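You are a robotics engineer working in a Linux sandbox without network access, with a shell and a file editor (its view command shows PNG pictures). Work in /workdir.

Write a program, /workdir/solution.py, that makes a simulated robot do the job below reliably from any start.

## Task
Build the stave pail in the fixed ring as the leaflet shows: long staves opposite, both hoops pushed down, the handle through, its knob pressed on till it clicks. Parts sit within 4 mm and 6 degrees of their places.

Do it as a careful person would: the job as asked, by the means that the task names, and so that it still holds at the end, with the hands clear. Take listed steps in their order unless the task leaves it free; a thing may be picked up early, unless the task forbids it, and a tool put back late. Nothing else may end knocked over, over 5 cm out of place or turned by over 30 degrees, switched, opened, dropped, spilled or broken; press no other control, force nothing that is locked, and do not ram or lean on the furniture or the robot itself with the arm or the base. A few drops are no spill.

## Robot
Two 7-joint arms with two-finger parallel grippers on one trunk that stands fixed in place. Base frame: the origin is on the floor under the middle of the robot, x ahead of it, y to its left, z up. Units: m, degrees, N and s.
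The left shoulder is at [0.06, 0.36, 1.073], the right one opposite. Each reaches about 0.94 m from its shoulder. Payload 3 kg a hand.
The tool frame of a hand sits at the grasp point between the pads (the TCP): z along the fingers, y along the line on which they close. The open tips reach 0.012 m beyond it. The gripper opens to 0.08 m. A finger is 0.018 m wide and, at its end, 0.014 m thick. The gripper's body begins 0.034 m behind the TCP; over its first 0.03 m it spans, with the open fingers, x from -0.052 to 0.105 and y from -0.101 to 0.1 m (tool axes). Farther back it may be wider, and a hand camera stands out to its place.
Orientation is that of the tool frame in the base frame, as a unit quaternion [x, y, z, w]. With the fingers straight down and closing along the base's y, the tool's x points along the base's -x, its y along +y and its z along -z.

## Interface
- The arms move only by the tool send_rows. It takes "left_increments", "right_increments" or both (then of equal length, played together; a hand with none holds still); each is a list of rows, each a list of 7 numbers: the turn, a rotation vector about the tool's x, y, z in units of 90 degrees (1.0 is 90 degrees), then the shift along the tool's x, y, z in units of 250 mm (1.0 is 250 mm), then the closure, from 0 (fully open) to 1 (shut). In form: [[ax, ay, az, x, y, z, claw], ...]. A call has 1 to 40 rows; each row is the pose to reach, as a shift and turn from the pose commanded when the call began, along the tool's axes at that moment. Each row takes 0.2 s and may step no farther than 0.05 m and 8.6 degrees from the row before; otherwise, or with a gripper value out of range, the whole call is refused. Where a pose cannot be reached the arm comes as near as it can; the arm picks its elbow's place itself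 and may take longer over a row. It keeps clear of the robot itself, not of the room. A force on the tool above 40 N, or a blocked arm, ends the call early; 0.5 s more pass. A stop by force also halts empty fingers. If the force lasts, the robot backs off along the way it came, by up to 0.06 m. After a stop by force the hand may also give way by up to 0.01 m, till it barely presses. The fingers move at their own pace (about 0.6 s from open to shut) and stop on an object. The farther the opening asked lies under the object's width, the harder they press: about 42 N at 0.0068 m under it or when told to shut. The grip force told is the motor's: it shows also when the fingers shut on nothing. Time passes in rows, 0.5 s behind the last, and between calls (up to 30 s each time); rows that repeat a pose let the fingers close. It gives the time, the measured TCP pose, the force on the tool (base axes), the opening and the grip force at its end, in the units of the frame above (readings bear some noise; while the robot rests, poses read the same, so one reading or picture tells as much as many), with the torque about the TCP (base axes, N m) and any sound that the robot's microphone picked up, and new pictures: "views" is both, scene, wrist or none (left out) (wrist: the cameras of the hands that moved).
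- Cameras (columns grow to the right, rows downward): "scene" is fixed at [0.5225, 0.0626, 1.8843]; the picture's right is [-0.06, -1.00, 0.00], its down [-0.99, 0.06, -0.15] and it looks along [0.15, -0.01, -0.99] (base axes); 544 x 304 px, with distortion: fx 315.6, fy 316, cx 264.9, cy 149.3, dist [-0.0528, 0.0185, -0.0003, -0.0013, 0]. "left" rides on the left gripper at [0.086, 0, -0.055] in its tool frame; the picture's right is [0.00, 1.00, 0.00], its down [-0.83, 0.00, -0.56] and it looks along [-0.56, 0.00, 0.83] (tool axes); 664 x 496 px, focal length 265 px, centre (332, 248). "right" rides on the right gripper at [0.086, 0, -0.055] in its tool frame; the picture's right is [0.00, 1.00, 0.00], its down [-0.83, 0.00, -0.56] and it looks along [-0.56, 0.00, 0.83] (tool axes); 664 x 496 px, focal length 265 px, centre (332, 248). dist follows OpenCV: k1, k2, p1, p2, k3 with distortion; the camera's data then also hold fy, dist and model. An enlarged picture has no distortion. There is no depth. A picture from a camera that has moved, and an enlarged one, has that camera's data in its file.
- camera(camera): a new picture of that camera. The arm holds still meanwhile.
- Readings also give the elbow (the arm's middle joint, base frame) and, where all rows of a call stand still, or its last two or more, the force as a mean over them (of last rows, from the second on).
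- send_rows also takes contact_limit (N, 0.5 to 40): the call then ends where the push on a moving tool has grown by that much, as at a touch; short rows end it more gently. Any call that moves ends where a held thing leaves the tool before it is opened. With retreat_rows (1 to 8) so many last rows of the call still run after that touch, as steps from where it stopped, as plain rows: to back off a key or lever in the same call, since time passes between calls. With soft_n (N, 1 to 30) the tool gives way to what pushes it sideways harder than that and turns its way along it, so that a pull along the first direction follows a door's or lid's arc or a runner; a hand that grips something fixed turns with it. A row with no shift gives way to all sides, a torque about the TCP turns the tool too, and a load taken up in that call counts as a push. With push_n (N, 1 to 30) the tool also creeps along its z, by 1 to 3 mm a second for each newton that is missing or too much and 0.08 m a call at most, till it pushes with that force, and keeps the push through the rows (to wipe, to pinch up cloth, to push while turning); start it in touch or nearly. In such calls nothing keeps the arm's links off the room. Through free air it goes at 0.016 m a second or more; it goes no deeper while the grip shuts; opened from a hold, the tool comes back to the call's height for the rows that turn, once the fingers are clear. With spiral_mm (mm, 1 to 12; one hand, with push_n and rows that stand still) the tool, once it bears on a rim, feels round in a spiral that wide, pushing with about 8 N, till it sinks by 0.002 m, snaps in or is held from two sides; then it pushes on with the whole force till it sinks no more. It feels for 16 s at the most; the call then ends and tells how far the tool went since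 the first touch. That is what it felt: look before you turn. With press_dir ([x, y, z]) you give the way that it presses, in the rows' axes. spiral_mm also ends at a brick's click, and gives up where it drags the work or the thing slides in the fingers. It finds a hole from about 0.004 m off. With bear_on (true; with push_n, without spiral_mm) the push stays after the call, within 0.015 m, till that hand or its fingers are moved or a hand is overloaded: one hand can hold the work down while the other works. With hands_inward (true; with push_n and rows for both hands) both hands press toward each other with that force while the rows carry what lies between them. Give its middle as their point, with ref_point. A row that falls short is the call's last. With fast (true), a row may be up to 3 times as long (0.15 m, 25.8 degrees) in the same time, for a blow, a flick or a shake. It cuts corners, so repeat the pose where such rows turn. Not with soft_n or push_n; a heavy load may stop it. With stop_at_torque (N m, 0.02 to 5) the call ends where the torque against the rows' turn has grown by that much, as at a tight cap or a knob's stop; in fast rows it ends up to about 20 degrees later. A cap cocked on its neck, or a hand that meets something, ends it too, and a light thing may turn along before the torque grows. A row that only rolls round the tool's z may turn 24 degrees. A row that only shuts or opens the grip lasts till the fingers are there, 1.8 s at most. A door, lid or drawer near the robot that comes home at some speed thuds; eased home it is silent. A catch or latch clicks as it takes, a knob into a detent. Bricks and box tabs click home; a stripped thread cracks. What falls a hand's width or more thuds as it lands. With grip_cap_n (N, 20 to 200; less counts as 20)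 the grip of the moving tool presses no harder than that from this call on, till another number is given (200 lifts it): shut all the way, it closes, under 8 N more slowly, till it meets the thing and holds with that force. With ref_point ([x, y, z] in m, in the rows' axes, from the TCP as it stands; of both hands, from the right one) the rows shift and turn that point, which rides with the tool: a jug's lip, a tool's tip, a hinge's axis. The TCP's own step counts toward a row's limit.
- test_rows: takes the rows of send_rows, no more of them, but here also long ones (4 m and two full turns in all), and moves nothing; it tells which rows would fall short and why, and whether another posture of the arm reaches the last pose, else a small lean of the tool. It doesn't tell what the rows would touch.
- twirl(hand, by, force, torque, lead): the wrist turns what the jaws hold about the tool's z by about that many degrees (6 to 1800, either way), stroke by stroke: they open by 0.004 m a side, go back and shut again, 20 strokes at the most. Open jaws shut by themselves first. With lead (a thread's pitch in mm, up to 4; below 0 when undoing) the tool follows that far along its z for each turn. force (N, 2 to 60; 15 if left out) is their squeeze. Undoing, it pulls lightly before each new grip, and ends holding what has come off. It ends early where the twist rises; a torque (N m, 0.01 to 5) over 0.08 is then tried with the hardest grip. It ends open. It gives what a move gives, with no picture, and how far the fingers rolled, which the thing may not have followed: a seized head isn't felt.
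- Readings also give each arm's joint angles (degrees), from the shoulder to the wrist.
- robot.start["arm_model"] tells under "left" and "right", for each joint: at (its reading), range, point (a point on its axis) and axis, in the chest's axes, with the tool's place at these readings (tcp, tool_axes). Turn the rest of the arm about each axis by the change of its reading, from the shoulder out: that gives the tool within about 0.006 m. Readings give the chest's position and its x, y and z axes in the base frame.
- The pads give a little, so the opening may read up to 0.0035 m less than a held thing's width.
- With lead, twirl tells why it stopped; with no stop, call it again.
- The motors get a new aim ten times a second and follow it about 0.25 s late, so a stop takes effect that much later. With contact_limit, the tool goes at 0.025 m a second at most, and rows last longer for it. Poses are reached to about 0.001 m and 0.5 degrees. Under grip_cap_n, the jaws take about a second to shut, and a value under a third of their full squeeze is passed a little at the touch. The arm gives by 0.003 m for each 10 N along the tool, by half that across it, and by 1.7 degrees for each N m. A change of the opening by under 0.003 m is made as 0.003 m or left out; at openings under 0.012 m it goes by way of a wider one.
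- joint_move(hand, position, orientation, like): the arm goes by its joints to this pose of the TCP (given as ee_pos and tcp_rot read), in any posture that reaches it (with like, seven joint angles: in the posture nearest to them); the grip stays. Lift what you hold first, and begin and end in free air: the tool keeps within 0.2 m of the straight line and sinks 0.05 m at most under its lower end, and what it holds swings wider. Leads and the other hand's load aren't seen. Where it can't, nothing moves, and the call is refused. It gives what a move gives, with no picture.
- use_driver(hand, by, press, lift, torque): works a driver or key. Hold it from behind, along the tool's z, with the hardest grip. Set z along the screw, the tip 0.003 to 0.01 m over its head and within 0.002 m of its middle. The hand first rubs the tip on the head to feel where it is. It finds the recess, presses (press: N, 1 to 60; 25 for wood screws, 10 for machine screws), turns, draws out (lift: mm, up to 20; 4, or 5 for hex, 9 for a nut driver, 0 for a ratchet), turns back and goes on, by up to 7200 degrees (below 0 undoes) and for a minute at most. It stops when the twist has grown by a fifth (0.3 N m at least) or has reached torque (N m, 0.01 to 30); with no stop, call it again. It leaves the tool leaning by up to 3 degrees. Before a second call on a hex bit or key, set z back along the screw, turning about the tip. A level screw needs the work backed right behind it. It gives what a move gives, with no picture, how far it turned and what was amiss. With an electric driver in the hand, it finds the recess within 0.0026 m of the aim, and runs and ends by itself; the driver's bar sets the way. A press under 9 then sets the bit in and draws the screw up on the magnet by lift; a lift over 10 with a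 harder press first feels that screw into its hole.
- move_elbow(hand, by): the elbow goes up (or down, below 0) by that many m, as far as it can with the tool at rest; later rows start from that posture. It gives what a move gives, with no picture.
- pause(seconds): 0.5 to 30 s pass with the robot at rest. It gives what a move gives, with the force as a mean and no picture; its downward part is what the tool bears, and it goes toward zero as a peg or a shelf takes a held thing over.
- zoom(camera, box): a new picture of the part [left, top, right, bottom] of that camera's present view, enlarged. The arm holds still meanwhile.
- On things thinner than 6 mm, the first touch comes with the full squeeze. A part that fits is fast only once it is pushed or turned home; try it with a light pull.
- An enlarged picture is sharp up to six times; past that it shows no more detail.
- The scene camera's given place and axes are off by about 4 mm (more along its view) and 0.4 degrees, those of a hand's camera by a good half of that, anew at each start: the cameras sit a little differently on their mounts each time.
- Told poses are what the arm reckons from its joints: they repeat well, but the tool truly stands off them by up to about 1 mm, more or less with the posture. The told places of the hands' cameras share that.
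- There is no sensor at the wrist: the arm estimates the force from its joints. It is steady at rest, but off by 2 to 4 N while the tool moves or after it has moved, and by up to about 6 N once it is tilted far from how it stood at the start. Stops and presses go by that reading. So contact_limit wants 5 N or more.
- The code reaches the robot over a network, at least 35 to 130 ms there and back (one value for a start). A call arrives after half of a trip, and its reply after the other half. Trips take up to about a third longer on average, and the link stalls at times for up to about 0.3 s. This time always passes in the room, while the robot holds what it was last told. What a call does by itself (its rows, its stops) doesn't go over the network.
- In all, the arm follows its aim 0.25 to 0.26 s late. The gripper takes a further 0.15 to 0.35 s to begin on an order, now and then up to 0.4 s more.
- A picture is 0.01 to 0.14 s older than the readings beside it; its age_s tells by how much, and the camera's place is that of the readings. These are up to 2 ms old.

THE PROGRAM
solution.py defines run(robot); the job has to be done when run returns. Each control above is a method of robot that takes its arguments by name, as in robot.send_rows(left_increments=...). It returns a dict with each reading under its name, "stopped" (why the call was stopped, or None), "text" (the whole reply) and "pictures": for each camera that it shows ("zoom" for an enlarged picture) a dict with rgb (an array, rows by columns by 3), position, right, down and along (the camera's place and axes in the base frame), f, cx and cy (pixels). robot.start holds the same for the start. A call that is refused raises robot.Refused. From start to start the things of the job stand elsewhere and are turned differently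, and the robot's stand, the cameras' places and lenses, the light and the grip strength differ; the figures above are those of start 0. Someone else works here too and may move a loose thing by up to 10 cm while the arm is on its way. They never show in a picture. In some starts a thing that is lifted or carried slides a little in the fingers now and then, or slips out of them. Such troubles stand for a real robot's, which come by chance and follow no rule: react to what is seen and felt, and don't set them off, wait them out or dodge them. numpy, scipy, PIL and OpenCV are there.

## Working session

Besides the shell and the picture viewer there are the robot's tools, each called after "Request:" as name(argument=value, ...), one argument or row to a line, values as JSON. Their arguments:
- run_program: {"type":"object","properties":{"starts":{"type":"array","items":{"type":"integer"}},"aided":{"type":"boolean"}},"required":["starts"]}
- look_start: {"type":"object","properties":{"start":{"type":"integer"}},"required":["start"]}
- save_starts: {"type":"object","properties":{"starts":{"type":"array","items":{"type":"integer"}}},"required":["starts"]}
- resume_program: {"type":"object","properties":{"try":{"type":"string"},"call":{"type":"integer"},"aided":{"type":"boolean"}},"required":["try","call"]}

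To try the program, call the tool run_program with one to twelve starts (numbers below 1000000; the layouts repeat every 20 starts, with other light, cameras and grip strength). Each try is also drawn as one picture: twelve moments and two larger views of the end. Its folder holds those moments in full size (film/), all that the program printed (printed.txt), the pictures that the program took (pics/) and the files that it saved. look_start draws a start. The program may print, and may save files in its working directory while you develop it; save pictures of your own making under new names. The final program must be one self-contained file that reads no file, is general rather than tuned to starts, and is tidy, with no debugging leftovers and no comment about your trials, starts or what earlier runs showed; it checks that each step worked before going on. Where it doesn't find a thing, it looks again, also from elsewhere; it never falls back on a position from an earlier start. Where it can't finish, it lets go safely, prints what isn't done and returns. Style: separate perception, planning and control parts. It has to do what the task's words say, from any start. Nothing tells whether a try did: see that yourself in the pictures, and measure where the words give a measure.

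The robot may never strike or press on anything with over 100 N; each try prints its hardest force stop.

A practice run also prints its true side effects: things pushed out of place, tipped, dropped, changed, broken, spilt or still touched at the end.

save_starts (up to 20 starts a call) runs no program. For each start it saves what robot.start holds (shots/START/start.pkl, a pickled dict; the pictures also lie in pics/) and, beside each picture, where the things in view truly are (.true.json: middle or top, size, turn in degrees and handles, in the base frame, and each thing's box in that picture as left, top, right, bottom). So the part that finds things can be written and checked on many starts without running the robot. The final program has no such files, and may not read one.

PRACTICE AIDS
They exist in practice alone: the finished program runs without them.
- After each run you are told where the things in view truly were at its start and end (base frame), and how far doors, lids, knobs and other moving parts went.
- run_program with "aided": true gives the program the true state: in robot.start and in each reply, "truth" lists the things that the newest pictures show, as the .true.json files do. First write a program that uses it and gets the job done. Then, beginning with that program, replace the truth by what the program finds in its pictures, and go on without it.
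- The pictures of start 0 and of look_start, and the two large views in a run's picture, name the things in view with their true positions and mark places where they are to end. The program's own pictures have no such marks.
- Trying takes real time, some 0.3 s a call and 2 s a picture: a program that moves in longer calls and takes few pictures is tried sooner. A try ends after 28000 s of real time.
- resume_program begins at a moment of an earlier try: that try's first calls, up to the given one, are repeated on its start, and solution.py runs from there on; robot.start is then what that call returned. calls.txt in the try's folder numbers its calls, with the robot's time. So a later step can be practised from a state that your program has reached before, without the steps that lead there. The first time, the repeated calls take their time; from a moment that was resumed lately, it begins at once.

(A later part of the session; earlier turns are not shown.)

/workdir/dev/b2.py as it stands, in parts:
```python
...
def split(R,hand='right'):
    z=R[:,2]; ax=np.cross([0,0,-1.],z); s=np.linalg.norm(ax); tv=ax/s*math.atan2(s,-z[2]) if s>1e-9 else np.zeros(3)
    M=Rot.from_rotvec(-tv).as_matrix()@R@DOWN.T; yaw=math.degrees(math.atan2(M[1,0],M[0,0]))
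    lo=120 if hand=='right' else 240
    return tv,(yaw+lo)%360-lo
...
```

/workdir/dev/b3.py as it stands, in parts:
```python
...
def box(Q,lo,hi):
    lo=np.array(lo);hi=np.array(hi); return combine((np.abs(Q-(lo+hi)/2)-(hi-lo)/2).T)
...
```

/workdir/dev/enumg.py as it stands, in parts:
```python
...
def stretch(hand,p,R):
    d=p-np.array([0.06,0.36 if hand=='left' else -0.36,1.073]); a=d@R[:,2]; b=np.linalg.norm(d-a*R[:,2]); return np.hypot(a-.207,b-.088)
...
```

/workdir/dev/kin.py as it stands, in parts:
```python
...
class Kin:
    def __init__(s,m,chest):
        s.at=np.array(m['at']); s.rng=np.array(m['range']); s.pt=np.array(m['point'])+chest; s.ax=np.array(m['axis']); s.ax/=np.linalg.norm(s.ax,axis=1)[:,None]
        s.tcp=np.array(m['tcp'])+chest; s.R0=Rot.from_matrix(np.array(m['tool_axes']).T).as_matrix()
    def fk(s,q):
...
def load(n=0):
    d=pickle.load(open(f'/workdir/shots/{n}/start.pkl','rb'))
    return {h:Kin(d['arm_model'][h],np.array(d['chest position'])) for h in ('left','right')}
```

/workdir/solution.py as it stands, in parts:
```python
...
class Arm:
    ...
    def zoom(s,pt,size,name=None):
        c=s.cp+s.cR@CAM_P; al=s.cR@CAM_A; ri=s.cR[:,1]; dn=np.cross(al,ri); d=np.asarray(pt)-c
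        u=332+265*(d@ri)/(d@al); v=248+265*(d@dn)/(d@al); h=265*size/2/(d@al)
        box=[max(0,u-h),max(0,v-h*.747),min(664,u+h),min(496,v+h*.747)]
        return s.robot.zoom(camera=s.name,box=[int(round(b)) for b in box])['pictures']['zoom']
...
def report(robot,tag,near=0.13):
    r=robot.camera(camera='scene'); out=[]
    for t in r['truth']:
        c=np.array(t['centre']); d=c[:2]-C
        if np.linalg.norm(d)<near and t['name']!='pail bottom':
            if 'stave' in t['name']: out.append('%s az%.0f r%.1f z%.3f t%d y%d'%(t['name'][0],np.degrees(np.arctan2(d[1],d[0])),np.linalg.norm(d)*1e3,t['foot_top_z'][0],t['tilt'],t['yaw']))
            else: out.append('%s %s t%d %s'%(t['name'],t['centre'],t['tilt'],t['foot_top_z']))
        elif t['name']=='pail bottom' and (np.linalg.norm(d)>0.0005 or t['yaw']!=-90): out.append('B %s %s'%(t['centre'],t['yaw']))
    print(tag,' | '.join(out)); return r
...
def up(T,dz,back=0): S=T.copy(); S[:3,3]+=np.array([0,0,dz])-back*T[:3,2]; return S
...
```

View /workdir/pics/m.png

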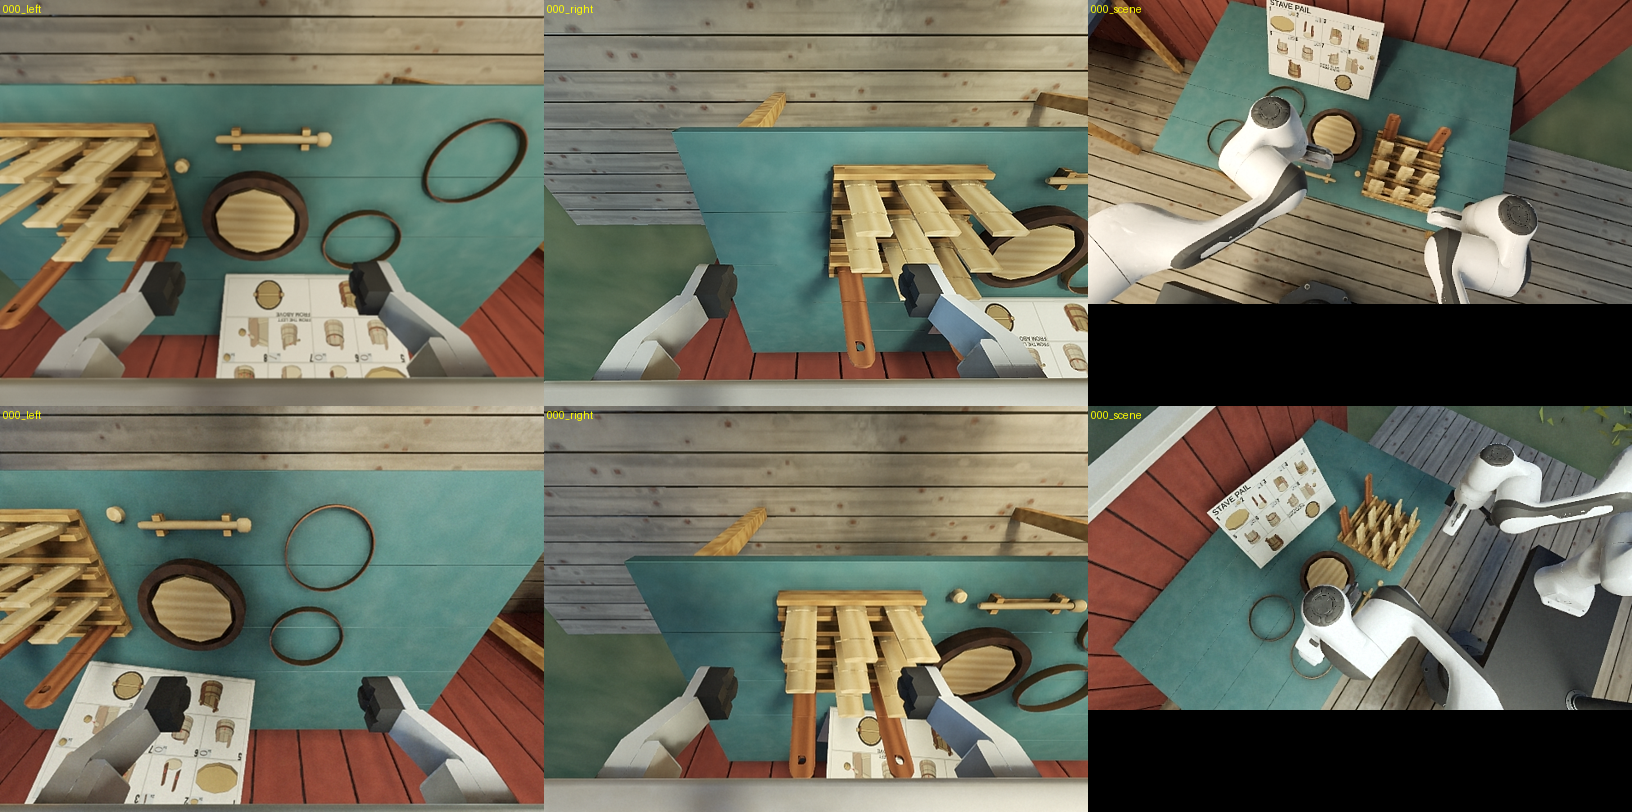

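```bash
mkdir -p /workdir/dev/src && cd /workdir/dev/src && cat > 00_head.py <<'EOF'
"""Builds the stave pail: ten staves, two hoops, the handle and its knob.

The file has five parts: geometry, the parts' shapes, perception, planning and control.
The job at its end strings them together. Lengths are in metres, forces in newtons,
and a pose is a 4 x 4 matrix.
"""
import itertools
import math
from dataclasses import dataclass

import cv2
import numpy as np
from scipy.optimize import least_squares
from scipy.spatial import ConvexHull
from scipy.spatial.transform import Rotation


class Trouble(Exception):
    """A step did not work out; it may be tried again."""


EOF
cat > 10_geometry.py <<'EOF'
# ======================================================================================
# Geometry
# ======================================================================================

X, Y, Z = np.eye(3)


def unit(vectors):
    vectors = np.asarray(vectors, float)
    return vectors / np.maximum(np.linalg.norm(vectors, axis=-1, keepdims=True), 1e-12)


def dot(first, second):
    return np.sum(first * second, axis=-1)


def rotation(vector):
    """The rotation matrix of a rotation vector in radians."""
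    return cv2.Rodrigues(np.array(vector, float))[0]


def turn(axis, degrees):
    return rotation(unit(axis) * math.radians(degrees))


def frame(z, y):
    """Axes with the given z, and with their y as near to the given one as can be."""
    z = unit(z)
    y = unit(y - z * dot(y, z))
    return np.column_stack([np.cross(y, z), y, z])


def pose(position=(0, 0, 0), axes=np.eye(3)):
    matrix = np.eye(4)
    matrix[:3, :3], matrix[:3, 3] = axes, position
    return matrix


def inverse(matrix):
    return pose(-matrix[:3, 3] @ matrix[:3, :3], matrix[:3, :3].T)


def outward(matrix, points):
    """Points given in a pose's own axes, as seen from outside."""
    return np.asarray(points) @ matrix[:3, :3].T + matrix[:3, 3]


def inward(matrix, points):
    """Outside points in a pose's own axes."""
    return (np.asarray(points) - matrix[:3, 3]) @ matrix[:3, :3]


def shifted(matrix, shift):
    return pose(matrix[:3, 3] + shift, matrix[:3, :3])


def backed(matrix, distance):
    """The pose drawn back along its own z."""
    return shifted(matrix, -distance * matrix[:3, 2])


def twisted(matrix, change, pivot=(0, 0, 0)):
    """The pose shifted by change[:3] and turned by change[3:] about a pivot, in its own axes."""
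    axes = rotation(change[3:])
    return matrix @ pose(pivot - axes @ pivot + change[:3], axes)


def apart(first, second):
    """The distance and the angle in degrees between two poses."""
    cosine = (np.trace(first[:3, :3].T @ second[:3, :3]) - 1) / 2
    return (np.linalg.norm(first[:3, 3] - second[:3, 3]),
            math.degrees(math.acos(np.clip(cosine, -1, 1))))


def angle(first, second):
    """The angle in degrees between two directions."""
    return np.degrees(np.arccos(np.clip(dot(unit(first), unit(second)), -1, 1)))


def azimuth(vector):
    return math.degrees(math.atan2(vector[1], vector[0]))


def wrapped(degrees, about=0.0, period=360.0):
    return (degrees - about + period / 2) % period - period / 2 + about


def line(start, goal, step, degrees=5.0):
    """Evenly spaced poses from just after start up to goal."""
    distance, swing = apart(start, goal)
    count = max(1, math.ceil(max(distance / step, swing / degrees)))
    vector = Rotation.from_matrix(start[:3, :3].T @ goal[:3, :3]).as_rotvec()
    return [pose(start[:3, 3] + share * (goal[:3, 3] - start[:3, 3]),
                 start[:3, :3] @ rotation(share * vector))
            for share in np.arange(1, count + 1) / count]


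def grid(*axes):
    """All combinations of the given values, one to a row."""
    return np.stack(np.meshgrid(*axes, indexing="ij"), -1).reshape(-1, len(axes)).astype(float)


def span(reach, step):
    """Values from -reach to reach."""
    count = math.ceil(reach / step - 1e-9)
    return np.arange(-count, count + 1) * step


EOF
cat > 20_shapes.py <<'EOF'
# ======================================================================================
# Shapes of the parts and of the hand
# ======================================================================================

class Shape:
    """A solid made of convex pieces, each given by its corners.

    Its edges are sampled as `points` with their `tangents` and the `normals` of the two faces
    that meet there. `cloud` holds points all over the solid's edges, for measuring gaps.
    """

    def __init__(self, pieces, spacing=0.004):
        hulls = [ConvexHull(corners) for corners in pieces]
        faces = [np.unique(hull.equations.round(7), axis=0) for hull in hulls]
        self.planes = np.tile([0.0, 0.0, 0.0, -1.0], (len(faces), max(map(len, faces)), 1))
        for index, planes in enumerate(faces):
            self.planes[index, :len(planes)] = planes
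        owners, points, tangents, normals = map(np.array, zip(*(
            (index, *sample) for index, hull in enumerate(hulls)
            for sample in self._edge_samples(hull, spacing))))
        depths = self._piece_distances(points)
        depths[np.arange(len(points)), owners] = 1.0
        bare = depths.min(axis=1) > 1e-4
        self.points, self.tangents, self.normals = points[bare], tangents[bare], normals[bare]
        self.sharp = dot(self.normals[:, 0], self.normals[:, 1]) < math.cos(math.radians(30))
        cloud = np.concatenate([*pieces, points])
        self.cloud = cloud[np.unique(np.round(cloud / 0.004), axis=0, return_index=True)[1]]
        self.middle = (cloud.min(axis=0) + cloud.max(axis=0)) / 2
        self.radius = np.linalg.norm(cloud - self.middle, axis=1).max()

    @staticmethod
    def _edge_samples(hull, spacing):
        for facet, neighbours in enumerate(hull.neighbors):
            for corner, other in enumerate(neighbours):
                normals = hull.equations[[facet, other], :3]
                if other < facet or normals[0] @ normals[1] > 0.9995:
                    continue
                start, end = hull.points[np.delete(hull.simplices[facet], corner)]
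                count = max(1, round(np.linalg.norm(end - start) / spacing))
                for share in (np.arange(count) + 0.5) / count:
                    yield start + share * (end - start), unit(end - start), normals

    def _plane_distances(self, points):
        flat = self.planes.reshape(-1, 4)
        return (points @ flat[:, :3].T + flat[:, 3]).reshape(len(points), *self.planes.shape[:2])

    def _piece_distances(self, points):
        return self._plane_distances(points).max(axis=2)

    def distance(self, points):
        """How far each point lies outside the solid at least; negative inside."""
        return self._piece_distances(points).min(axis=1)

    def hides(self, eye, points, growth=-2e-4):
        """Which points the solid, grown by so much, hides from the eye."""
        here = self._plane_distances(points) - growth
        there = self._plane_distances(eye[None]) - growth
        crossing = here / np.where(here == there, 1e-12, here - there)
        enters = np.where(here > 0, np.where(there > 0, 2.0, crossing), 0.0).max(axis=2)
        leaves = np.where((here <= 0) & (there > 0), crossing, 1.0).min(axis=2)
        return (enters < leaves).any(axis=1)


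@dataclass(eq=False)
class Body:
    """A shape at a pose."""
    shape: Shape
    pose: np.ndarray

    @property
    def middle(self):
        return outward(self.pose, self.shape.middle)

    @property
    def cloud(self):
        return outward(self.pose, self.shape.cloud)

    def distance(self, points):
        return self.shape.distance(inward(self.pose, points))


def revolved(profile, degrees):
    """The points of a (radius, height) profile, turned to each of the angles about z."""
    return np.array([[radius * math.cos(a), radius * math.sin(a), height]
                     for a in np.radians(degrees) for radius, height in profile])


def lathed(*profiles, sides=24):
    return Shape([revolved(profile, np.arange(sides) * 360 / sides) for profile in profiles], 0.003)


def annulus(profile, sides=60):
    return Shape([revolved(profile, np.array([k, k + 1]) * 360 / sides) for k in range(sides)], 0.01)


# The pail's frame has its origin on the axis, under the bottom. A stave's own frame is that of
# the pail when the stave stands at azimuth 0, so its x points outward.
STAVE_COUNT = 10
STAVE_SPAN = 360 / STAVE_COUNT
TAPER = math.tan(math.radians(3))
SHORT_HEIGHT, LONG_HEIGHT, HOLE_HEIGHT = 0.125, 0.19, 0.1645
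LEDGES = (0.0275, 0.0915)
BOTTOM_THICKNESS, BOTTOM_APOTHEM = 0.012, 0.075
RING_FOOT, RING_TOP, RING_RADIUS = -0.015, 0.016, 0.103
FOOT = np.array([0.079, 0.0, 0.008])
RACK_FLOOR, RACK_HEIGHT = 0.008, 0.031


def inner_radius(height):
    return 0.0698 - TAPER * height


def outer_radius(height, ledges=len(LEDGES)):
    """The radius of a stave's outer face, above so many of its ledges."""
    return 0.0841 - TAPER * height - 0.0023 * ledges


def stave_shape(crown):
    """A stave whose top is given as (height, share of the full width) levels."""
    def section(height, ledges, share=1.0, inner=None):
        inner = inner or inner_radius(height)
        half = (STAVE_SPAN / 2 - 0.2) * share
        side = inner * math.tan(math.radians(half))
        return np.vstack([[[inner, -side, height], [inner, side, height]],
                          revolved([(outer_radius(height, ledges), height)],
                                   np.linspace(-half, half, 5))])

    tongue = [section(h, 0, inner=BOTTOM_APOTHEM + 0.0003) for h in (0, BOTTOM_THICKNESS)]
    lower = [section(h, 0) for h in (BOTTOM_THICKNESS, LEDGES[0])]
    middle = [section(h, 1) for h in LEDGES]
    upper = [section(LEDGES[1], 2)] + [section(h, 2, share) for h, share in crown]
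    return Shape([np.vstack(piece) for piece in (tongue, lower, middle, upper)], 0.003)


def hoop_shape(radius, height, wall=0.0022):
    """A hoop of this radius at the middle of its wall, with its origin at the lower rim."""
    shape = annulus(list(itertools.product((radius - wall / 2, radius + wall / 2), (0, height))))
    shape.wall_radius, shape.height = radius, height
    return shape


SHORT_STAVE = stave_shape([(SHORT_HEIGHT, 1.0)])
LONG_STAVE = stave_shape([(0.177, 1.0), (0.186, 0.8), (LONG_HEIGHT, 0.45)])
BROAD_HOOP = hoop_shape(0.0824, 0.018)
NARROW_HOOP = hoop_shape(0.0769, 0.012)
RING = annulus([(0.0848, RING_FOOT), (RING_RADIUS, RING_FOOT), (RING_RADIUS, RING_TOP),
                (0.0867, RING_TOP), (0.0848, RING_TOP - 0.002)])
BOTTOM = Shape([revolved([(BOTTOM_APOTHEM / math.cos(math.radians(STAVE_SPAN / 2)), height)
                          for height in (0, BOTTOM_THICKNESS)],
                         np.arange(STAVE_COUNT) * STAVE_SPAN)])

# The handle's origin is at its tip, the knob's at the mouth of its hole; z is their axis.
ROD_RADIUS, ROD_LENGTH, HEAD_RADIUS, HANDLE_LENGTH = 0.006, 0.158, 0.011, 0.18
KNOB_HEIGHT, KNOB_DEPTH = 0.02, 0.012
HANDLE = lathed([(0.004, 0), (ROD_RADIUS, 0.004), (ROD_RADIUS, ROD_LENGTH)],
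                [(0.008, ROD_LENGTH), (HEAD_RADIUS, ROD_LENGTH + 0.003),
                 (HEAD_RADIUS, ROD_LENGTH + 0.014), (0.0065, HANDLE_LENGTH)])
KNOB = lathed([(0.008, 0), (HEAD_RADIUS, 0.003), (HEAD_RADIUS, 0.013), (0.0065, KNOB_HEIGHT)])

# The hand in its tool frame, as (lowest corner, highest corner) boxes. A finger's boxes count y
# from its pad.
FULL_OPENING, FINGERTIP = 0.08, 0.012
PALM_BOXES = np.array([
    [(-0.019, -0.102, -0.11), (0.019, 0.102, -0.034)],
    [(-0.026, -0.07, -0.11), (0.026, 0.07, -0.055)],
    [(-0.032, -0.04, -0.11), (0.032, 0.04, -0.075)],
    [(-0.052, -0.019, -0.085), (-0.02, 0.019, -0.046)],
    [(0.072, -0.014, -0.086), (0.11, 0.014, -0.05)],
    [(0.02, -0.006, -0.1), (0.08, 0.006, -0.068)],
    [(-0.044, -0.044, -0.3), (0.044, 0.044, -0.1)]])
FINGER_BOXES = np.array([
    [(-0.009, 0, -0.008), (0.009, 0.014, FINGERTIP)],
    [(-0.0105, 0, -0.018), (0.0105, 0.02, -0.008)],
    [(-0.011, 0, -0.034), (0.011, 0.026, -0.018)]])


def finger_boxes(opening):
    boxes = FINGER_BOXES + Y * opening / 2
    return np.concatenate([boxes, np.sort(boxes * [1, -1, 1], axis=1)])


def hand_boxes(opening):
    return np.concatenate([PALM_BOXES, finger_boxes(opening)])


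def hand_distance(tool, opening, points):
    """How far each point is from the hand; negative inside."""
    boxes = hand_boxes(opening)
    beyond = (np.abs(inward(tool, points)[:, None] - boxes.mean(axis=1))
              - (boxes[:, 1] - boxes[:, 0]) / 2)
    return (np.linalg.norm(np.maximum(beyond, 0), axis=2)
            + np.minimum(beyond.max(axis=2), 0)).min(axis=1)


def hand_cloud(opening, spacing=0.014):
    """Points on the hand's surface, in the tool frame."""
    clouds = []
    for low, high in hand_boxes(opening):
        points = grid(*(np.linspace(a, b, math.ceil((b - a) / spacing) + 1)
                        for a, b in zip(low, high)))
        clouds.append(points[(np.isclose(points, low) | np.isclose(points, high)).any(axis=1)])
    cloud = np.concatenate(clouds)
    return cloud[hand_distance(np.eye(4), opening, cloud) > -1e-4]


def finger_shape(opening):
    return Shape([grid(*box.T) for box in finger_boxes(opening)], 1.0)


EOF
cd /workdir; cat dev/src/00* dev/src/10* dev/src/20* > /tmp/x.py; cat >> /tmp/x.py <<'EOF'
for n in 'SHORT_STAVE LONG_STAVE BROAD_HOOP RING BOTTOM HANDLE KNOB'.split():
    s=globals()[n]; print(n,s.planes.shape,len(s.points),s.sharp.sum(),len(s.cloud),s.middle.round(4),s.radius)
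print(len(hand_cloud(.02)))
import time; t=time.time(); finger_shape(.02); print(time.time()-t)
EOF
time python3 /tmp/x.py
```

```text
SHORT_STAVE (4, 9, 4) 412 289 360 [0.0737 0.     0.0625] 0.06788339911525854
LONG_STAVE (4, 33, 4) 780 371 559 [0.072 0.    0.095] 0.09875022587651966
BROAD_HOOP (60, 6, 4) 240 240 560 [0.    0.    0.009] 0.08398362935715509
RING (60, 7, 4) 300 300 1156 [0.     0.     0.0005] 0.10415973310257663
BOTTOM (1, 12, 4) 270 270 230 [0.    0.    0.006] 0.0790875910027956
HANDLE (2, 74, 4) 1584 96 616 [0.   0.   0.09] 0.09023441693721969
KNOB (1, 74, 4) 264 96 128 [0.   0.   0.01] 0.013038404810405298
1039
0.002925872802734375
real	0m0.823s
user	0m0.914s
sys	0m0.094s
```

```bash
cd /workdir/dev/src && cat > 40_routes.py <<'EOF'
# ======================================================================================
# Planning: what an arm can reach, and its ways through free air
# ======================================================================================

DOWN = frame(-Z, Y)


def poses_of(coordinates):
    """Tool poses from rows of (x, y, z, tilt about x, tilt about y, yaw from DOWN)."""
    coordinates = np.atleast_2d(coordinates)
    tilts = Rotation.from_rotvec(coordinates[:, 3:] * [1, 1, 0])
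    yaws = Rotation.from_rotvec(coordinates[:, 3:] * [0, 0, 1])
    poses = np.tile(np.eye(4), (len(coordinates), 1, 1))
    poses[:, :3, :3] = (tilts * yaws).as_matrix() @ DOWN
    poses[:, :3, 3] = coordinates[:, :3]
    return poses


def effort(first, second):
    """The length of a way between coordinates, with turns counted in."""
    return np.linalg.norm((second - first) * [1, 1, 1, 0.25, 0.25, 0.2], axis=-1)


class Kinematics:
    """One arm's reach with its elbow up. Its twist is the hand's turn on the wrist, in degrees."""

    LEAST_SPARE, LEAST_BEND = 0.002, 20.0

    def __init__(self, model, chest):
        points = outward(chest, model["point"])
        axes = np.array(model["axis"]) @ chest[:3, :3].T
        self.first_tool = chest @ pose(model["tcp"], frame(*np.array(model["tool_axes"])[[2, 1]]))
        self.shoulder = points[0]
        self.upper_arm = np.linalg.norm(points[3] - points[0])
        self.forearm = np.linalg.norm(points[4] - points[3])
        self.crook = math.acos(abs(unit(points[4] - points[3]) @ unit(axes[4])))
        wrist = inward(self.first_tool, points[5])
        self.behind, self.aside = -wrist[2], math.hypot(*wrist[:2])
        self.sense = -np.sign(axes[6] @ self.first_tool[:3, 2])
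        self.twist_zero = azimuth(wrist) - self.sense * model["at"][6]
        self.twist_range = np.sort(self.twist_at(np.array(model["range"][6])))

    def twist_at(self, last_joint):
        return self.twist_zero + self.sense * last_joint

    def spare(self, tools):
        """How much farther the arm could stretch."""
        way = tools[..., :3, 3] - self.shoulder
        along = dot(way, tools[..., :3, 2])
        across = np.sqrt(np.maximum(dot(way, way) - along ** 2, 0))
        return self.upper_arm + self.forearm - np.hypot(along - self.behind, across - self.aside)

    def wrist_angles(self, tools):
        """The twist, and the bend between forearm and hand."""
        z = tools[..., :3, 2]
        stem = tools[..., :3, 3] - self.behind * z - self.shoulder
        forearm = unit(stem)
        for _ in range(3):
            side = -unit(forearm - z * dot(forearm, z)[..., None])
            wrist = stem + self.aside * side
            length = np.linalg.norm(wrist, axis=-1)
            cosine = (self.forearm ** 2 + length ** 2 - self.upper_arm ** 2) / (2 * self.forearm * length)
            dip = (np.arccos(np.clip(cosine, -1, 1)) + self.crook)[..., None]
            ahead = unit(wrist)
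            forearm = ahead * np.cos(dip) - unit(Z - ahead * ahead[..., 2:]) * np.sin(dip)
        twist = np.degrees(np.arctan2(dot(side, tools[..., :3, 1]), dot(side, tools[..., :3, 0])))
        return wrapped(twist, self.twist_range.mean()), angle(forearm, z)

    def twist_room(self, tools):
        """Degrees left to the end of the twist, with what a swing of the elbow adds."""
        twist = self.wrist_angles(tools)[0]
        swing = np.interp(self.spare(tools), [0.0, 0.03], [-4.0, 10.0])
        return np.minimum(twist - self.twist_range[0], self.twist_range[1] - twist) + swing

    def reaches(self, tools):
        return ((self.spare(tools) > self.LEAST_SPARE) & (self.twist_room(tools) > 0)
                & (self.wrist_angles(tools)[1] > self.LEAST_BEND))

    def coordinates(self, tool, twist=None):
        """The inverse of poses_of, with the yaw counted the way that the wrist can go."""
        if twist is None:
            twist = self.wrist_angles(tool)[0]
        tilt = unit(np.cross(-Z, tool[:3, 2])) * math.radians(angle(-Z, tool[:3, 2]))
        yaw = azimuth((rotation(-tilt) @ tool[:3, :3] @ DOWN.T)[:, 0])
        yaw = wrapped(yaw, twist + azimuth(tool[:3, 3] - self.shoulder))
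        return np.r_[tool[:3, 3], tilt[:2], math.radians(yaw)]


class Relief:
    """The heights of all that stands on the table, grown by a clearance."""

    CELL, CORNER, CELLS = 0.004, np.array([0.0, -1.0]), (400, 500)

    def __init__(self, table_height, points, clearance=0.012):
        heights = np.full(self.CELLS, table_height, np.float32)
        np.maximum.at(heights, self._cells(points), points[:, 2])
        size = 2 * round(clearance / self.CELL) + 1
        disc = cv2.getStructuringElement(cv2.MORPH_ELLIPSE, (size, size))
        self.heights = cv2.dilate(heights, disc) + 0.008

    def _cells(self, points):
        cells = np.rint((points[..., :2] - self.CORNER) / self.CELL).astype(int)
        cells = np.clip(cells, 0, np.array(self.CELLS) - 1)
        return cells[..., 0], cells[..., 1]

    def clears(self, tools, cloud):
        """Whether a cloud that rides on the tool stays above everything, for each pose."""
        points = cloud @ np.swapaxes(tools[..., :3, :3], -1, -2) + tools[..., None, :3, 3]
        return (points[..., 2] > self.heights[self._cells(points)]).all(axis=-1)


class Router:
    """Finds ways and viewpoints for a hand with all that it carries."""

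    def __init__(self, kinematics, relief, cloud):
        self.kinematics, self.relief, self.cloud = kinematics, relief, cloud
        self.random = np.random.default_rng(0)

    def admits(self, tools):
        return self.kinematics.reaches(tools) & self.relief.clears(tools, self.cloud)

    def _is_open(self, start, goal):
        count = max(2, math.ceil(effort(start, goal) / 0.012))
        tools = poses_of(np.linspace(start, goal, count + 1)[1:-1])
        twists = self.kinematics.wrist_angles(tools)[0]
        return (np.all(np.abs(np.diff(twists)) < 30) and self.kinematics.reaches(tools).all()
                and self.relief.clears(tools, self.cloud).all())

    def _corners(self, start, goal):
        if self._is_open(start, goal):
            return []
        for spread in (0.5, 1.0, 2.0):
            shares = np.repeat(self.random.choice([0, 0, 0.25, 0.5, 0.75, 1, 1], (900, 2)), 3, axis=1)
            noise = self.random.normal(size=(900, 6)) * [0.05, 0.05, 0.05, 0.15, 0.15, 0.3]
            vias = start + shares * (goal - start) + spread * (noise + [0, 0, 0.04, 0, 0, 0])
            vias = vias[self.admits(poses_of(vias))]
            vias = vias[np.argsort(effort(start, vias) + effort(vias, goal))][:200]
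            firsts, lasts = [], []
            for via in vias:
                from_start, to_goal = self._is_open(start, via), self._is_open(via, goal)
                if from_start and to_goal:
                    return [via]
                firsts += [via] * int(from_start)
                lasts += [via] * int(to_goal)
            pairs = sorted(itertools.product(firsts[:25], lasts[:25]),
                           key=lambda p: effort(start, p[0]) + effort(*p) + effort(p[1], goal))
            for pair in pairs[:250]:
                if self._is_open(*pair):
                    return list(pair)
        raise Trouble("there is no free way for the hand")

    def route(self, start, twist, goal):
        """The poses of a free way, spaced as rows."""
        ends = [self.kinematics.coordinates(start, twist), self.kinematics.coordinates(goal)]
        corners = [ends[0], *self._corners(*ends), ends[1]]
        poses = []
        for first, second in zip(corners, corners[1:]):
            way = second - first
            count = math.ceil(max(np.linalg.norm(way[:3]) / 0.04,
                                  (np.linalg.norm(way[3:5]) + abs(way[5])) / math.radians(8), 1))
            poses += list(poses_of(np.linspace(first, second, count + 1)[1:]))
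        return poses

    def viewpoint(self, mount, target, direction, distance, twist, bearing=Z):
        """The free tool pose that comes nearest to the wish.

        The camera is to stand at that distance and in that direction from the target, and to see
        it along `bearing` in its own axes.
        """
        count = 6000
        directions = unit(unit(direction) + self.random.normal(size=(count, 3))
                          * self.random.choice([0.03, 0.15, 0.4], (count, 1)))
        distances = distance * np.exp(self.random.choice([-0.15, 0, 0, 0.15, 0.3, 0.5], count))
        sides = unit(np.cross(directions, self.random.normal(size=(count, 3))))
        cameras = np.tile(np.eye(4), (count, 1, 1))
        cameras[:, :3, :3] = (np.stack([np.cross(directions, sides), sides, -directions], axis=-1)
                              @ frame(bearing, Y).T)
        cameras[:, :3, 3] = target + directions * distances[:, None]
        tools = cameras @ inverse(mount)
        twists, bends = self.kinematics.wrist_angles(tools)
        costs = ((angle(directions, direction) / 15) ** 2 + (np.log(distances / distance) / 0.25) ** 2
                 + ((twists - twist) / 50) ** 2)
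        easy = ((self.kinematics.spare(tools) > 0.008) & (self.kinematics.twist_room(tools) > 20)
                & (bends > 35) & (bends < 140))
        for tool in tools[easy][np.argsort(costs[easy])]:
            if self.relief.clears(shifted(tool, -0.01 * Z), self.cloud):
                return tool
        raise Trouble("the camera cannot get a look at it")


EOF
cat > 60_control.py <<'EOF'
# ======================================================================================
# Control: one arm with its gripper and camera
# ======================================================================================

class Slipped(Trouble):
    """The held thing has left the fingers."""


class Arm:
    """Drives one arm. `load` is the body that it holds, posed in the tool frame."""

    def __init__(self, robot, name):
        self.robot, self.name = robot, name
        start = robot.start
        chest = pose(start["chest position"], np.array(start["chest axes"]).T)
        self.kinematics = Kinematics(start["arm_model"][name], chest)
        picture = start["pictures"][name]
        self.mount = inverse(self.kinematics.first_tool) @ camera_pose(picture)
        self.focal, self.centre = picture["f"], np.array([picture["cx"], picture["cy"]])
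        self.picture_size = np.array(picture["rgb"].shape[1::-1])
        self.correction = np.eye(4)
        self.load = None
        self.opening = FULL_OPENING
        self.read(start)

    def read(self, reply):
        name = self.name
        self.tool = pose(reply[f"{name}_ee_pos"],
                         Rotation.from_quat(reply[f"{name}_tcp_rot"]).as_matrix())
        self.force = np.array(reply[f"{name}_wrist_force"])
        self.width = reply[f"{name}_gripper_width"]
        self.joints = np.array(reply[f"{name}_joint angles"])

    @property
    def twist(self):
        return self.kinematics.twist_at(self.joints[6])

    @property
    def camera(self):
        return self.tool @ self.mount @ self.correction

    def cloud(self):
        """Points on the hand and on its load, in the tool frame."""
        hand = hand_cloud(max(self.opening, self.width))
        return np.concatenate([hand, self.load.cloud]) if self.load else hand

    def rows(self, poses):
        steps = [inverse(self.tool) @ goal for goal in poses]
        return [[*(Rotation.from_matrix(step[:3, :3]).as_rotvec() / (math.pi / 2)).tolist(),
                 *(step[:3, 3] / 0.25).tolist(), float(1 - self.opening / FULL_OPENING)]
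                for step in steps]

    def _send(self, poses, **options):
        reply = self.robot.send_rows(**{f"{self.name}_increments": self.rows(poses)}, **options)
        self.read(reply)
        if "left the tool" in (reply["stopped"] or ""):
            self.load = None
            raise Slipped("it slipped out of the fingers")
        if "out of reach" in reply["text"] and apart(self.tool, poses[-1])[0] > 0.003:
            raise Trouble(f"the {self.name} arm fell short")
        return reply

    def _calls(self, poses):
        """Cuts a way into calls, each of which begins where the tool then stands."""
        while poses:
            distance, swing = apart(self.tool, poses[0])
            if distance > 0.048 or swing > 8.4:
                poses = line(self.tool, poses[0], 0.04) + poses[1:]
            count = next((k for k, goal in enumerate(poses) if k == 40 or apart(self.tool, goal)[1] > 150),
                         len(poses))
            yield poses[:count]
            poses = poses[count:]

    def follow(self, poses, opening=None):
        """Goes through the poses, where nothing should be met."""
        if opening is not None:
            self.opening = opening
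        for part in self._calls(list(poses)):
            stop = self._send(part)["stopped"]
            if stop:
                raise Trouble(f"the {self.name} arm was stopped: {stop}")

    def feel(self, poses, limit=7.0):
        """Goes through the poses till something is touched, and tells whether it was."""
        return any(self._send(part, contact_limit=limit)["stopped"] for part in self._calls(list(poses)))

    def move(self, goal, step=0.015, opening=None):
        self.follow(line(self.tool, goal, step), opening)

    def settle(self, goal):
        """Takes out what is left of the error after a longer move."""
        for _ in range(3):
            distance, swing = apart(self.tool, goal)
            if distance < 0.0003 and swing < 0.2:
                return
            self.follow(line(self.tool, goal, 0.015) + [goal])

    def grip(self, opening):
        """Works the fingers with the tool at rest."""
        self.follow([self.tool] * 3, opening)

    def look(self, around=None):
        """A view from the hand's camera; enlarged, if there are points that it should frame."""
        if around is None:
            picture = self.robot.camera(camera=self.name)["pictures"][self.name]
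        else:
            points = inward(self.camera, around)
            pixels = self.centre + self.focal * points[:, :2] / np.maximum(points[:, 2:], 0.02)
            low, high = pixels.min(axis=0), pixels.max(axis=0)
            share = np.clip(np.max((high - low + 16) / self.picture_size), 1 / 6, 1)
            size = share * self.picture_size
            corner = np.clip((low + high - size) / 2, 0, self.picture_size - size)
            box = np.rint(np.r_[corner, corner + size]).astype(int).tolist()
            picture = self.robot.zoom(camera=self.name, box=box)["pictures"]["zoom"]
        fingers = Body(finger_shape(self.width), self.tool)
        carried = [Body(self.load.shape, self.tool @ self.load.pose)] if self.load else []
        return View(picture, self.correction, fingers, carried)


EOF
cat > 30_views.py <<'EOF'
def camera_pose(picture):
    return pose(picture["position"], frame(picture["along"], np.array(picture["down"])))
class View:
    def __init__(s,picture,correction,fingers,carried): s.picture=picture
EOF
cat > ../c1.py <<'EOF'
import pickle
def run(robot):
    tr=robot.start['truth']
    L,R=Arm(robot,'left'),Arm(robot,'right')
    pts=[]
    for t in tr:
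        c=np.array(t['centre']); 
        if 'stave' in t['name']: pts.append(grid(c[0]+span(.012,.004),c[1]+span(.026,.004),[t['foot_top_z'][1]]))
    pts.append(grid(np.arange(1.0,1.3,.004),np.arange(-.5,.7,.004),[1.0]))
    rel=Relief(.78,np.concatenate(pts))
    out=[]
    def snap(A,tag,around=None):
        v=A.look(around); out.append(dict(tag=tag,arm=A.name,pic=v.picture,tool=A.tool,width=A.width,mount=A.mount))
    def go(A,T):
        rt=Router(A.kinematics,rel,A.cloud()); A.follow(rt.route(A.tool,A.twist,T)); A.settle(T)
        tw,b=A.kinematics.wrist_angles(A.tool); print(A.name,A.tool[:3,3].round(3),'tw %.0f/%.0f bend %.0f/%.0f'%(tw,A.twist,b,A.joints[5]),'q3 %.0f'%A.joints[2])
    def view(A,tag,tgt,d,dist,tw,around=None,bearing=Z):
        rt=Router(A.kinematics,rel,A.cloud()); T=rt.viewpoint(A.mount,np.array(tgt),d,dist,tw,bearing); go(A,T); snap(A,tag,around)
    def park(A): go(A,pose([.5,np.sign(A.kinematics.shoulder[1])*.45,1.05],DOWN))
    park(R); park(L); snap(L,'park'); snap(R,'park')
    out.append(dict(tag='scene',pic=robot.camera(camera='scene')['pictures']['scene']))
    C=np.array([.81,.1,.767]); ring=C+revolved([(.105,0)],np.arange(12)*30)
    view(L,'survey',[.78,.25,.74],Z,.42,0)
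    for A,s in ((L,-1),(R,1)):
        h=unit((A.kinematics.shoulder-C)*[1,1,0]); t=np.cross(Z,h)
        for d,dist,tw in ((Z+.9*h,.33,0),(Z+.6*h+.6*t*s,.22,-80*s),(Z+.2*h,.2,0),(Z+.6*h-.6*t*s,.25,80*s),(Z+.2*h,.3,170*s)):
            view(A,'cal',C,d,dist,tw,ring)
        park(A)
    K=np.array([.75,-.18,.87])
    for d,dist,tw in ((Z,.3,0),(Z-.7*X,.28,0),(Z-.6*Y,.28,80),(Z+.3*Y,.28,-60),(Z,.25,170)):
        view(R,'rack',K,d,dist,tw,K+grid([-.12,.12],[-.12,.12],[0,.06]))
    park(R)
    pickle.dump(dict(views=out,truth=tr,start={k:v for k,v in robot.start.items()}),open('data.pkl','wb'))
EOF
cd /workdir; cat dev/src/[0-6]*.py dev/c1.py > solution.py; python3 -c "import solution"
```

```text
(no output)
```

Request:
run_program(
  starts=[2],
  aided=true,
)

```text
start 2: the program crashed; ended at 25 s after 22 calls; force stops 0; side effects: none; picture: runs/021_start2/film.png
truly, at the start (base frame, m): long stave middle [0.854, -0.263, 0.843], turned -180.0 degrees; short stave middle [0.785, -0.18, 0.81], turned -180.0 degrees; short stave middle [0.785, -0.097, 0.81], turned -180.0 degrees; short stave middle [0.717, -0.263, 0.81], turned -180.0 degrees; short stave middle [0.717, -0.18, 0.81], turned -180.0 degrees; long stave middle [0.854, -0.097, 0.843], turned -180.0 degrees; short stave middle [0.717, -0.097, 0.81], turned -180.0 degrees; short stave middle [0.649, -0.263, 0.81], turned -180.0 degrees; short stave middle [0.649, -0.18, 0.81], turned -180.0 degrees; short stave middle [0.649, -0.097, 0.81], turned -180.0 degrees; broad hoop middle [0.882, 0.308, 0.749], turned -89.0 degrees; narrow hoop middle [0.685, 0.489, 0.746], turned -94.0 degrees; pail handle middle [0.644, 0.134, 0.758], turned 0.0 degrees; handle knob middle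 [0.639, -0.006, 0.75], turned -2.0 degrees; pail bottom middle [0.81, 0.1, 0.761], turned -90.0 degrees
truly, at the end (base frame, m): long stave middle [0.854, -0.263, 0.843], turned -180.0 degrees; short stave middle [0.785, -0.18, 0.81], turned -180.0 degrees; short stave middle [0.785, -0.097, 0.81], turned -180.0 degrees; short stave middle [0.717, -0.263, 0.81], turned -180.0 degrees; short stave middle [0.717, -0.18, 0.81], turned -180.0 degrees; long stave middle [0.854, -0.097, 0.843], turned -180.0 degrees; short stave middle [0.717, -0.097, 0.81], turned -180.0 degrees; short stave middle [0.649, -0.263, 0.81], turned -180.0 degrees; short stave middle [0.649, -0.18, 0.81], turned -180.0 degrees; short stave middle [0.649, -0.097, 0.81], turned -180.0 degrees; broad hoop middle [0.882, 0.308, 0.749], turned -89.0 degrees; narrow hoop middle [0.685, 0.489, 0.746], turned -94.0 degrees; pail handle middle [0.644, 0.134, 0.758], turned 0.0 degrees; handle knob middle [0.639, -0.006, 0.75], turned -2.0 degrees; pail bottom middle [0.81, 0.1, 0.761], turned -90.0 degrees
right [ 0.5  -0.45  1.05] tw 12/10 bend 57/57 q3 -7
left [0.499 0.45  1.05 ] tw -12/-9 bend 56/57 q3 -10
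left [0.749 0.292 1.066] tw 19/19 bend 108/108 q3 -2
left [0.635 0.124 0.93 ] tw 0/6 bend 43/40 q3 -13
Traceback (most recent call last):
  File "solution.py", line 678, in run
    view(A,'cal',C,d,dist,tw,ring)
    ~~~~^^^^^^^^^^^^^^^^^^^^^^^^^^
  File "solution.py", line 669, in view
    rt=Router(A.kinematics,rel,A.cloud()); T=rt.viewpoint(A.mount,np.array(tgt),d,dist,tw,bearing); go(A,T); snap(A,tag,around)
                                                                                                    ~~^^^^^
  File "solution.py", line 666, in go
    rt=Router(A.kinematics,rel,A.cloud()); A.follow(rt.route(A.tool,A.twist,T)); A.settle(T)
                                                    ~~~~~~~~^^^^^^^^^^^^^^^^^^
  File "solution.py", line 497, in route
    corners = [ends[0], *self._corners(*ends), ends[1]]
                         ~~~~~~~~~~~~~^^^^^^^
  File "solution.py", line 492, in _corners
    raise Trouble("there is no free way for the hand")
<run_path>.Trouble: there is no free way for the hand
```

```bash
cd /workdir; cat > dev/fake.py <<'EOF'
import pickle, numpy as np
from scipy.spatial.transform import Rotation as Rot
import json
class Fake:
    """kinematic stand-in: rows are reached exactly"""
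    def __init__(s,n,S):
        s.S=S; s.start=pickle.load(open(f'/workdir/shots/{n}/start.pkl','rb')); s.st=dict(s.start)
        t=json.load(open(f'/workdir/shots/{n}/pics/000_scene.true.json')); s.start['truth']=t if isinstance(t,list) else t['things']
        s.k={h:S.Kinematics(s.start['arm_model'][h],S.pose(s.start['chest position'])) for h in('left','right')}; s.rows=0
    def send_rows(s,**kw):
        S=s.S
        for h in('left','right'):
            if h+'_increments' in kw:
                r=np.array(kw[h+'_increments'][-1]); s.rows+=len(kw[h+'_increments'])
                T=S.pose(s.st[h+'_ee_pos'],Rot.from_quat(s.st[h+'_tcp_rot']).as_matrix())@S.pose(r[3:6]*.25,S.rotation(r[:3]*np.pi/2))
                s.st[h+'_ee_pos']=T[:3,3]; s.st[h+'_tcp_rot']=Rot.from_matrix(T[:3,:3]).as_quat(); k=s.k[h]
                q=list(s.st[h+'_joint angles']); q[6]=(k.wrist_angles(T)[0]-k.twist_zero)*k.sense; s.st[h+'_joint angles']=q; s.st[h+'_gripper_width']=.08*(1-r[6])
        return dict(s.st,stopped=None,text='')
    def camera(s,camera): return s.start
    def zoom(s,camera,box): return dict(pictures=dict(zoom=s.start['pictures'][camera]))
EOF
cat > /tmp/d.py <<'EOF'
import sys; sys.path[:0]=['/workdir','/workdir/dev']
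import solution as S, fake, numpy as np, os
np.set_printoptions(precision=3,suppress=True)
os.chdir('/tmp')
o=S.Router._corners
def c(s,a,b):
    try: return o(s,a,b)
    except S.Trouble:
        print(a,b); T=S.poses_of(np.linspace(a,b,12)); print(s.kinematics.spare(T),s.kinematics.wrist_angles(T),s.relief.clears(T,s.cloud)); raise
S.Router._corners=c
S.run(fake.Fake(2,S))
EOF
python3 /tmp/d.py 2>&1 | tail -30
```

```text
right [ 0.5  -0.45  1.05] tw 12/12 bend 57/62 q3 2
left [0.5  0.45 1.05] tw -12/-12 bend 57/60 q3 5
left [0.749 0.292 1.065] tw 19/19 bend 108/60 q3 5
left [0.635 0.124 0.93 ] tw 0/0 bend 43/60 q3 5
[ 0.635  0.124  0.93   0.265 -1.099 -2.205] [ 0.741  0.18   0.848 -0.722 -0.914  3.016]
[0.298 0.294 0.288 0.28  0.271 0.261 0.25  0.24  0.23  0.222 0.214 0.205] (array([   0.364,   32.424,   65.842,  101.305, -220.304, -178.388,
       -133.769,  -89.223,  -47.484,   -9.309,   25.955,   59.237]), array([42.703, 37.306, 32.278, 27.736, 23.869, 21.06 , 19.955, 21.016,
       23.949, 28.053, 32.788, 37.85 ])) [ True  True  True  True  True  True  True  True  True  True  True  True]
Traceback (most recent call last):
  File "/tmp/d.py", line 11, in <module>
    S.run(fake.Fake(2,S))
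    ~~~~~^^^^^^^^^^^^^^^^
  File "/workdir/solution.py", line 678, in run
    view(A,'cal',C,d,dist,tw,ring)
    ~~~~^^^^^^^^^^^^^^^^^^^^^^^^^^
  File "/workdir/solution.py", line 669, in view
    rt=Router(A.kinematics,rel,A.cloud()); T=rt.viewpoint(A.mount,np.array(tgt),d,dist,tw,bearing); go(A,T); snap(A,tag,around)
                                                                                                    ~~^^^^^
  File "/workdir/solution.py", line 666, in go
    rt=Router(A.kinematics,rel,A.cloud()); A.follow(rt.route(A.tool,A.twist,T)); A.settle(T)
                                                    ~~~~~~~~^^^^^^^^^^^^^^^^^^
  File "/workdir/solution.py", line 497, in route
    corners = [ends[0], *self._corners(*ends), ends[1]]
                         ~~~~~~~~~~~~~^^^^^^^
  File "/tmp/d.py", line 7, in c
    try: return o(s,a,b)
                ~^^^^^^^
  File "/workdir/solution.py", line 492, in _corners
    raise Trouble("there is no free way for the hand")
solution.Trouble: there is no free way for the hand
```

```bash
cd /workdir; python3 - <<'EOF'
import re
p='dev/src/40_routes.py'; s=open(p).read()
s=s.replace('''    LEAST_SPARE, LEAST_BEND = 0.002, 20.0
''','''    LEAST_SPARE, LEAST_BEND, MOST_ROLL = 0.002, 20.0, 130.0
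''')
s=s.replace('''        """The twist, and the bend between forearm and hand."""''','''        """The twist, the bend between forearm and hand, and that bend's roll from downward."""''')
s=s.replace('''        return wrapped(twist, self.twist_range.mean()), angle(forearm, z)
''','''        roll = angle(np.cross(forearm, z), np.cross(forearm, -Z))
        return wrapped(twist, self.twist_range.mean()), angle(forearm, z), roll
''')
s=s.replace('''        return ((self.spare(tools) > self.LEAST_SPARE) & (self.twist_room(tools) > 0)
                & (self.wrist_angles(tools)[1] > self.LEAST_BEND))
''','''        _, bend, roll = self.wrist_angles(tools)
        return ((self.spare(tools) > self.LEAST_SPARE) & (self.twist_room(tools) > 0)
                & (bend > self.LEAST_BEND) & (roll < self.MOST_ROLL))
''')
s=s.replace('''        if twist is None:
            twist = self.wrist_angles(tool)[0]
        tilt = unit(np.cross(-Z, tool[:3, 2])) * math.radians(angle(-Z, tool[:3, 2]))
        yaw = azimuth((rotation(-tilt) @ tool[:3, :3] @ DOWN.T)[:, 0])
        yaw = wrapped(yaw, twist + azimuth(tool[:3, 3] - self.shoulder))
        return np.r_[tool[:3, 3], tilt[:2], math.radians(yaw)]
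''','''        tilt = unit(np.cross(-Z, tool[:3, 2])) * math.radians(angle(-Z, tool[:3, 2]))
        yaw = azimuth((rotation(-tilt) @ tool[:3, :3] @ DOWN.T)[:, 0])
        leaning = [np.r_[tool[:3, 3], share * tilt[:2], math.radians(yaw)] for share in np.linspace(0, 1, 8)]
        twists = self.wrist_angles(poses_of(leaning))[0]
        by_tilt = wrapped(np.diff(twists)).sum()
        upright = (twists[-1] if twist is None else twist) - by_tilt
        yaw = wrapped(yaw, upright + azimuth(tool[:3, 3] - self.shoulder))
        return np.r_[tool[:3, 3], tilt[:2], math.radians(yaw)]
''')
s=s.replace("twists, bends = self","twists, bends, rolls = self").replace("& (bends > 35) & (bends < 140))","& (bends > 35) & (bends < 140) & (rolls < 70))")
open(p,'w').write(s)
EOF
sed -i 's/tw,b=A/tw,b,ro=A/; s/%A.joints\[2\])/%A.joints[2],"roll %.0f\/%.0f"%(ro,A.joints[4]))/' dev/c1.py
cat dev/src/[0-6]*.py dev/c1.py > solution.py; time python3 /tmp/d.py 2>&1 | tail -30
```

```text
right [ 0.5  -0.45  1.05] tw 12/12 bend 57/62 q3 2 roll 0/0
left [0.5  0.45 1.05] tw -12/-12 bend 57/60 q3 5 roll 0/0
left [0.749 0.292 1.065] tw 19/19 bend 108/60 q3 5 roll 16/0
left [0.692 0.155 0.969] tw 1/1 bend 45/60 q3 5 roll 15/0
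left [0.794 0.198 0.856] tw 35/35 bend 73/60 q3 5 roll 70/0
left [0.809 0.141 0.874] tw 40/40 bend 76/60 q3 5 roll 32/0
left [0.729 0.034 0.891] tw -27/-27 bend 74/60 q3 5 roll 60/0
left [0.794 0.079 0.976] tw -129/-129 bend 40/60 q3 5 roll 30/0
left [0.5  0.45 1.05] tw -12/-12 bend 57/60 q3 5 roll 0/0
right [0.697 0.037 0.969] tw 1/1 bend 53/62 q3 2 roll 4/0
right [ 0.796 -0.092  0.96 ] tw -41/-41 bend 84/62 q3 2 roll 68/0
right [0.752 0.121 0.863] tw 60/60 bend 61/62 q3 2 roll 49/0
right [0.702 0.146 0.878] tw 41/41 bend 74/62 q3 2 roll 68/0
right [0.782 0.104 0.976] tw 164/164 bend 37/62 q3 2 roll 14/0
right [ 0.5  -0.45  1.05] tw 12/12 bend 57/62 q3 2 roll 0/0
right [ 0.746 -0.217  1.077] tw -29/-29 bend 105/62 q3 2 roll 21/0
right [ 0.668 -0.154  1.04 ] tw -0/-0 bend 66/62 q3 2 roll 25/0
right [ 0.748 -0.24   1.051] tw 79/79 bend 69/62 q3 2 roll 4/0
right [ 0.766 -0.161  1.059] tw -77/-77 bend 97/62 q3 2 roll 17/0
right [ 0.743 -0.175  1.031] tw 161/161 bend 36/62 q3 2 roll 11/0
right [ 0.5  -0.45  1.05] tw 12/12 bend 57/62 q3 2 roll 0/0
real	0m1.178s
user	0m1.444s
sys	0m0.085s
```

```bash
cd /workdir; python3 - <<'EOF'
p='dev/c1.py'; s=open(p).read()
s=s.replace('''        for d,dist,tw in ((Z+.9*h,.33,0),(Z+.6*h+.6*t*s,.22,-80*s),(Z+.2*h,.2,0),(Z+.6*h-.6*t*s,.25,80*s),(Z+.2*h,.3,170*s)):
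            view(A,'cal',C,d,dist,tw,ring)
''','''        for d,dist,tw in ((Z+1.*h,.4,0),(Z+.3*h-.4*t*s,.25,-85*s),(Z+.1*h,.19,0),(Z+.8*h,.2,0),(Z+.3*h+.4*t*s,.25,85*s),(Z,.2,170*s),(Z+.2*h,.33,170*s)):
            view(A,'cal',C,d,dist,tw,ring)
''')
open(p,'w').write(s)
EOF
cat dev/src/[0-6]*.py dev/c1.py > solution.py; python3 /tmp/d.py 2>&1 | tail -22 | head -16
```

```text
left [0.621 0.144 1.009] tw -0/-0 bend 41/60 q3 5 roll 29/0
left [0.761 0.095 0.921] tw 76/76 bend 36/60 q3 5 roll 22/0
left [0.809 0.141 0.864] tw 42/42 bend 72/60 q3 5 roll 34/0
left [0.773 0.109 0.875] tw -1/-1 bend 50/60 q3 5 roll 4/0
left [0.78  0.135 0.922] tw -74/-74 bend 41/60 q3 5 roll 19/0
left [0.785 0.084 0.877] tw -115/-115 bend 35/60 q3 5 roll 37/0
left [0.801 0.096 1.06 ] tw -159/-159 bend 37/60 q3 5 roll 12/0
left [0.5  0.45 1.05] tw -12/-12 bend 57/60 q3 5 roll 0/0
right [ 0.653 -0.003  1.013] tw -1/-1 bend 47/62 q3 2 roll 7/0
right [0.755 0.086 0.918] tw -83/-83 bend 36/62 q3 2 roll 23/0
right [0.754 0.115 0.854] tw 63/63 bend 51/62 q3 2 roll 53/0
right [0.756 0.097 0.867] tw 14/14 bend 56/62 q3 2 roll 27/0
right [0.775 0.054 0.918] tw 85/85 bend 37/62 q3 2 roll 20/0
right [0.794 0.088 0.879] tw 181/181 bend 39/62 q3 2 roll 2/0
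right [0.783 0.107 1.005] tw 164/164 bend 41/62 q3 2 roll 13/0
right [ 0.5  -0.45  1.05] tw 12/12 bend 57/62 q3 2 roll 0/0
```

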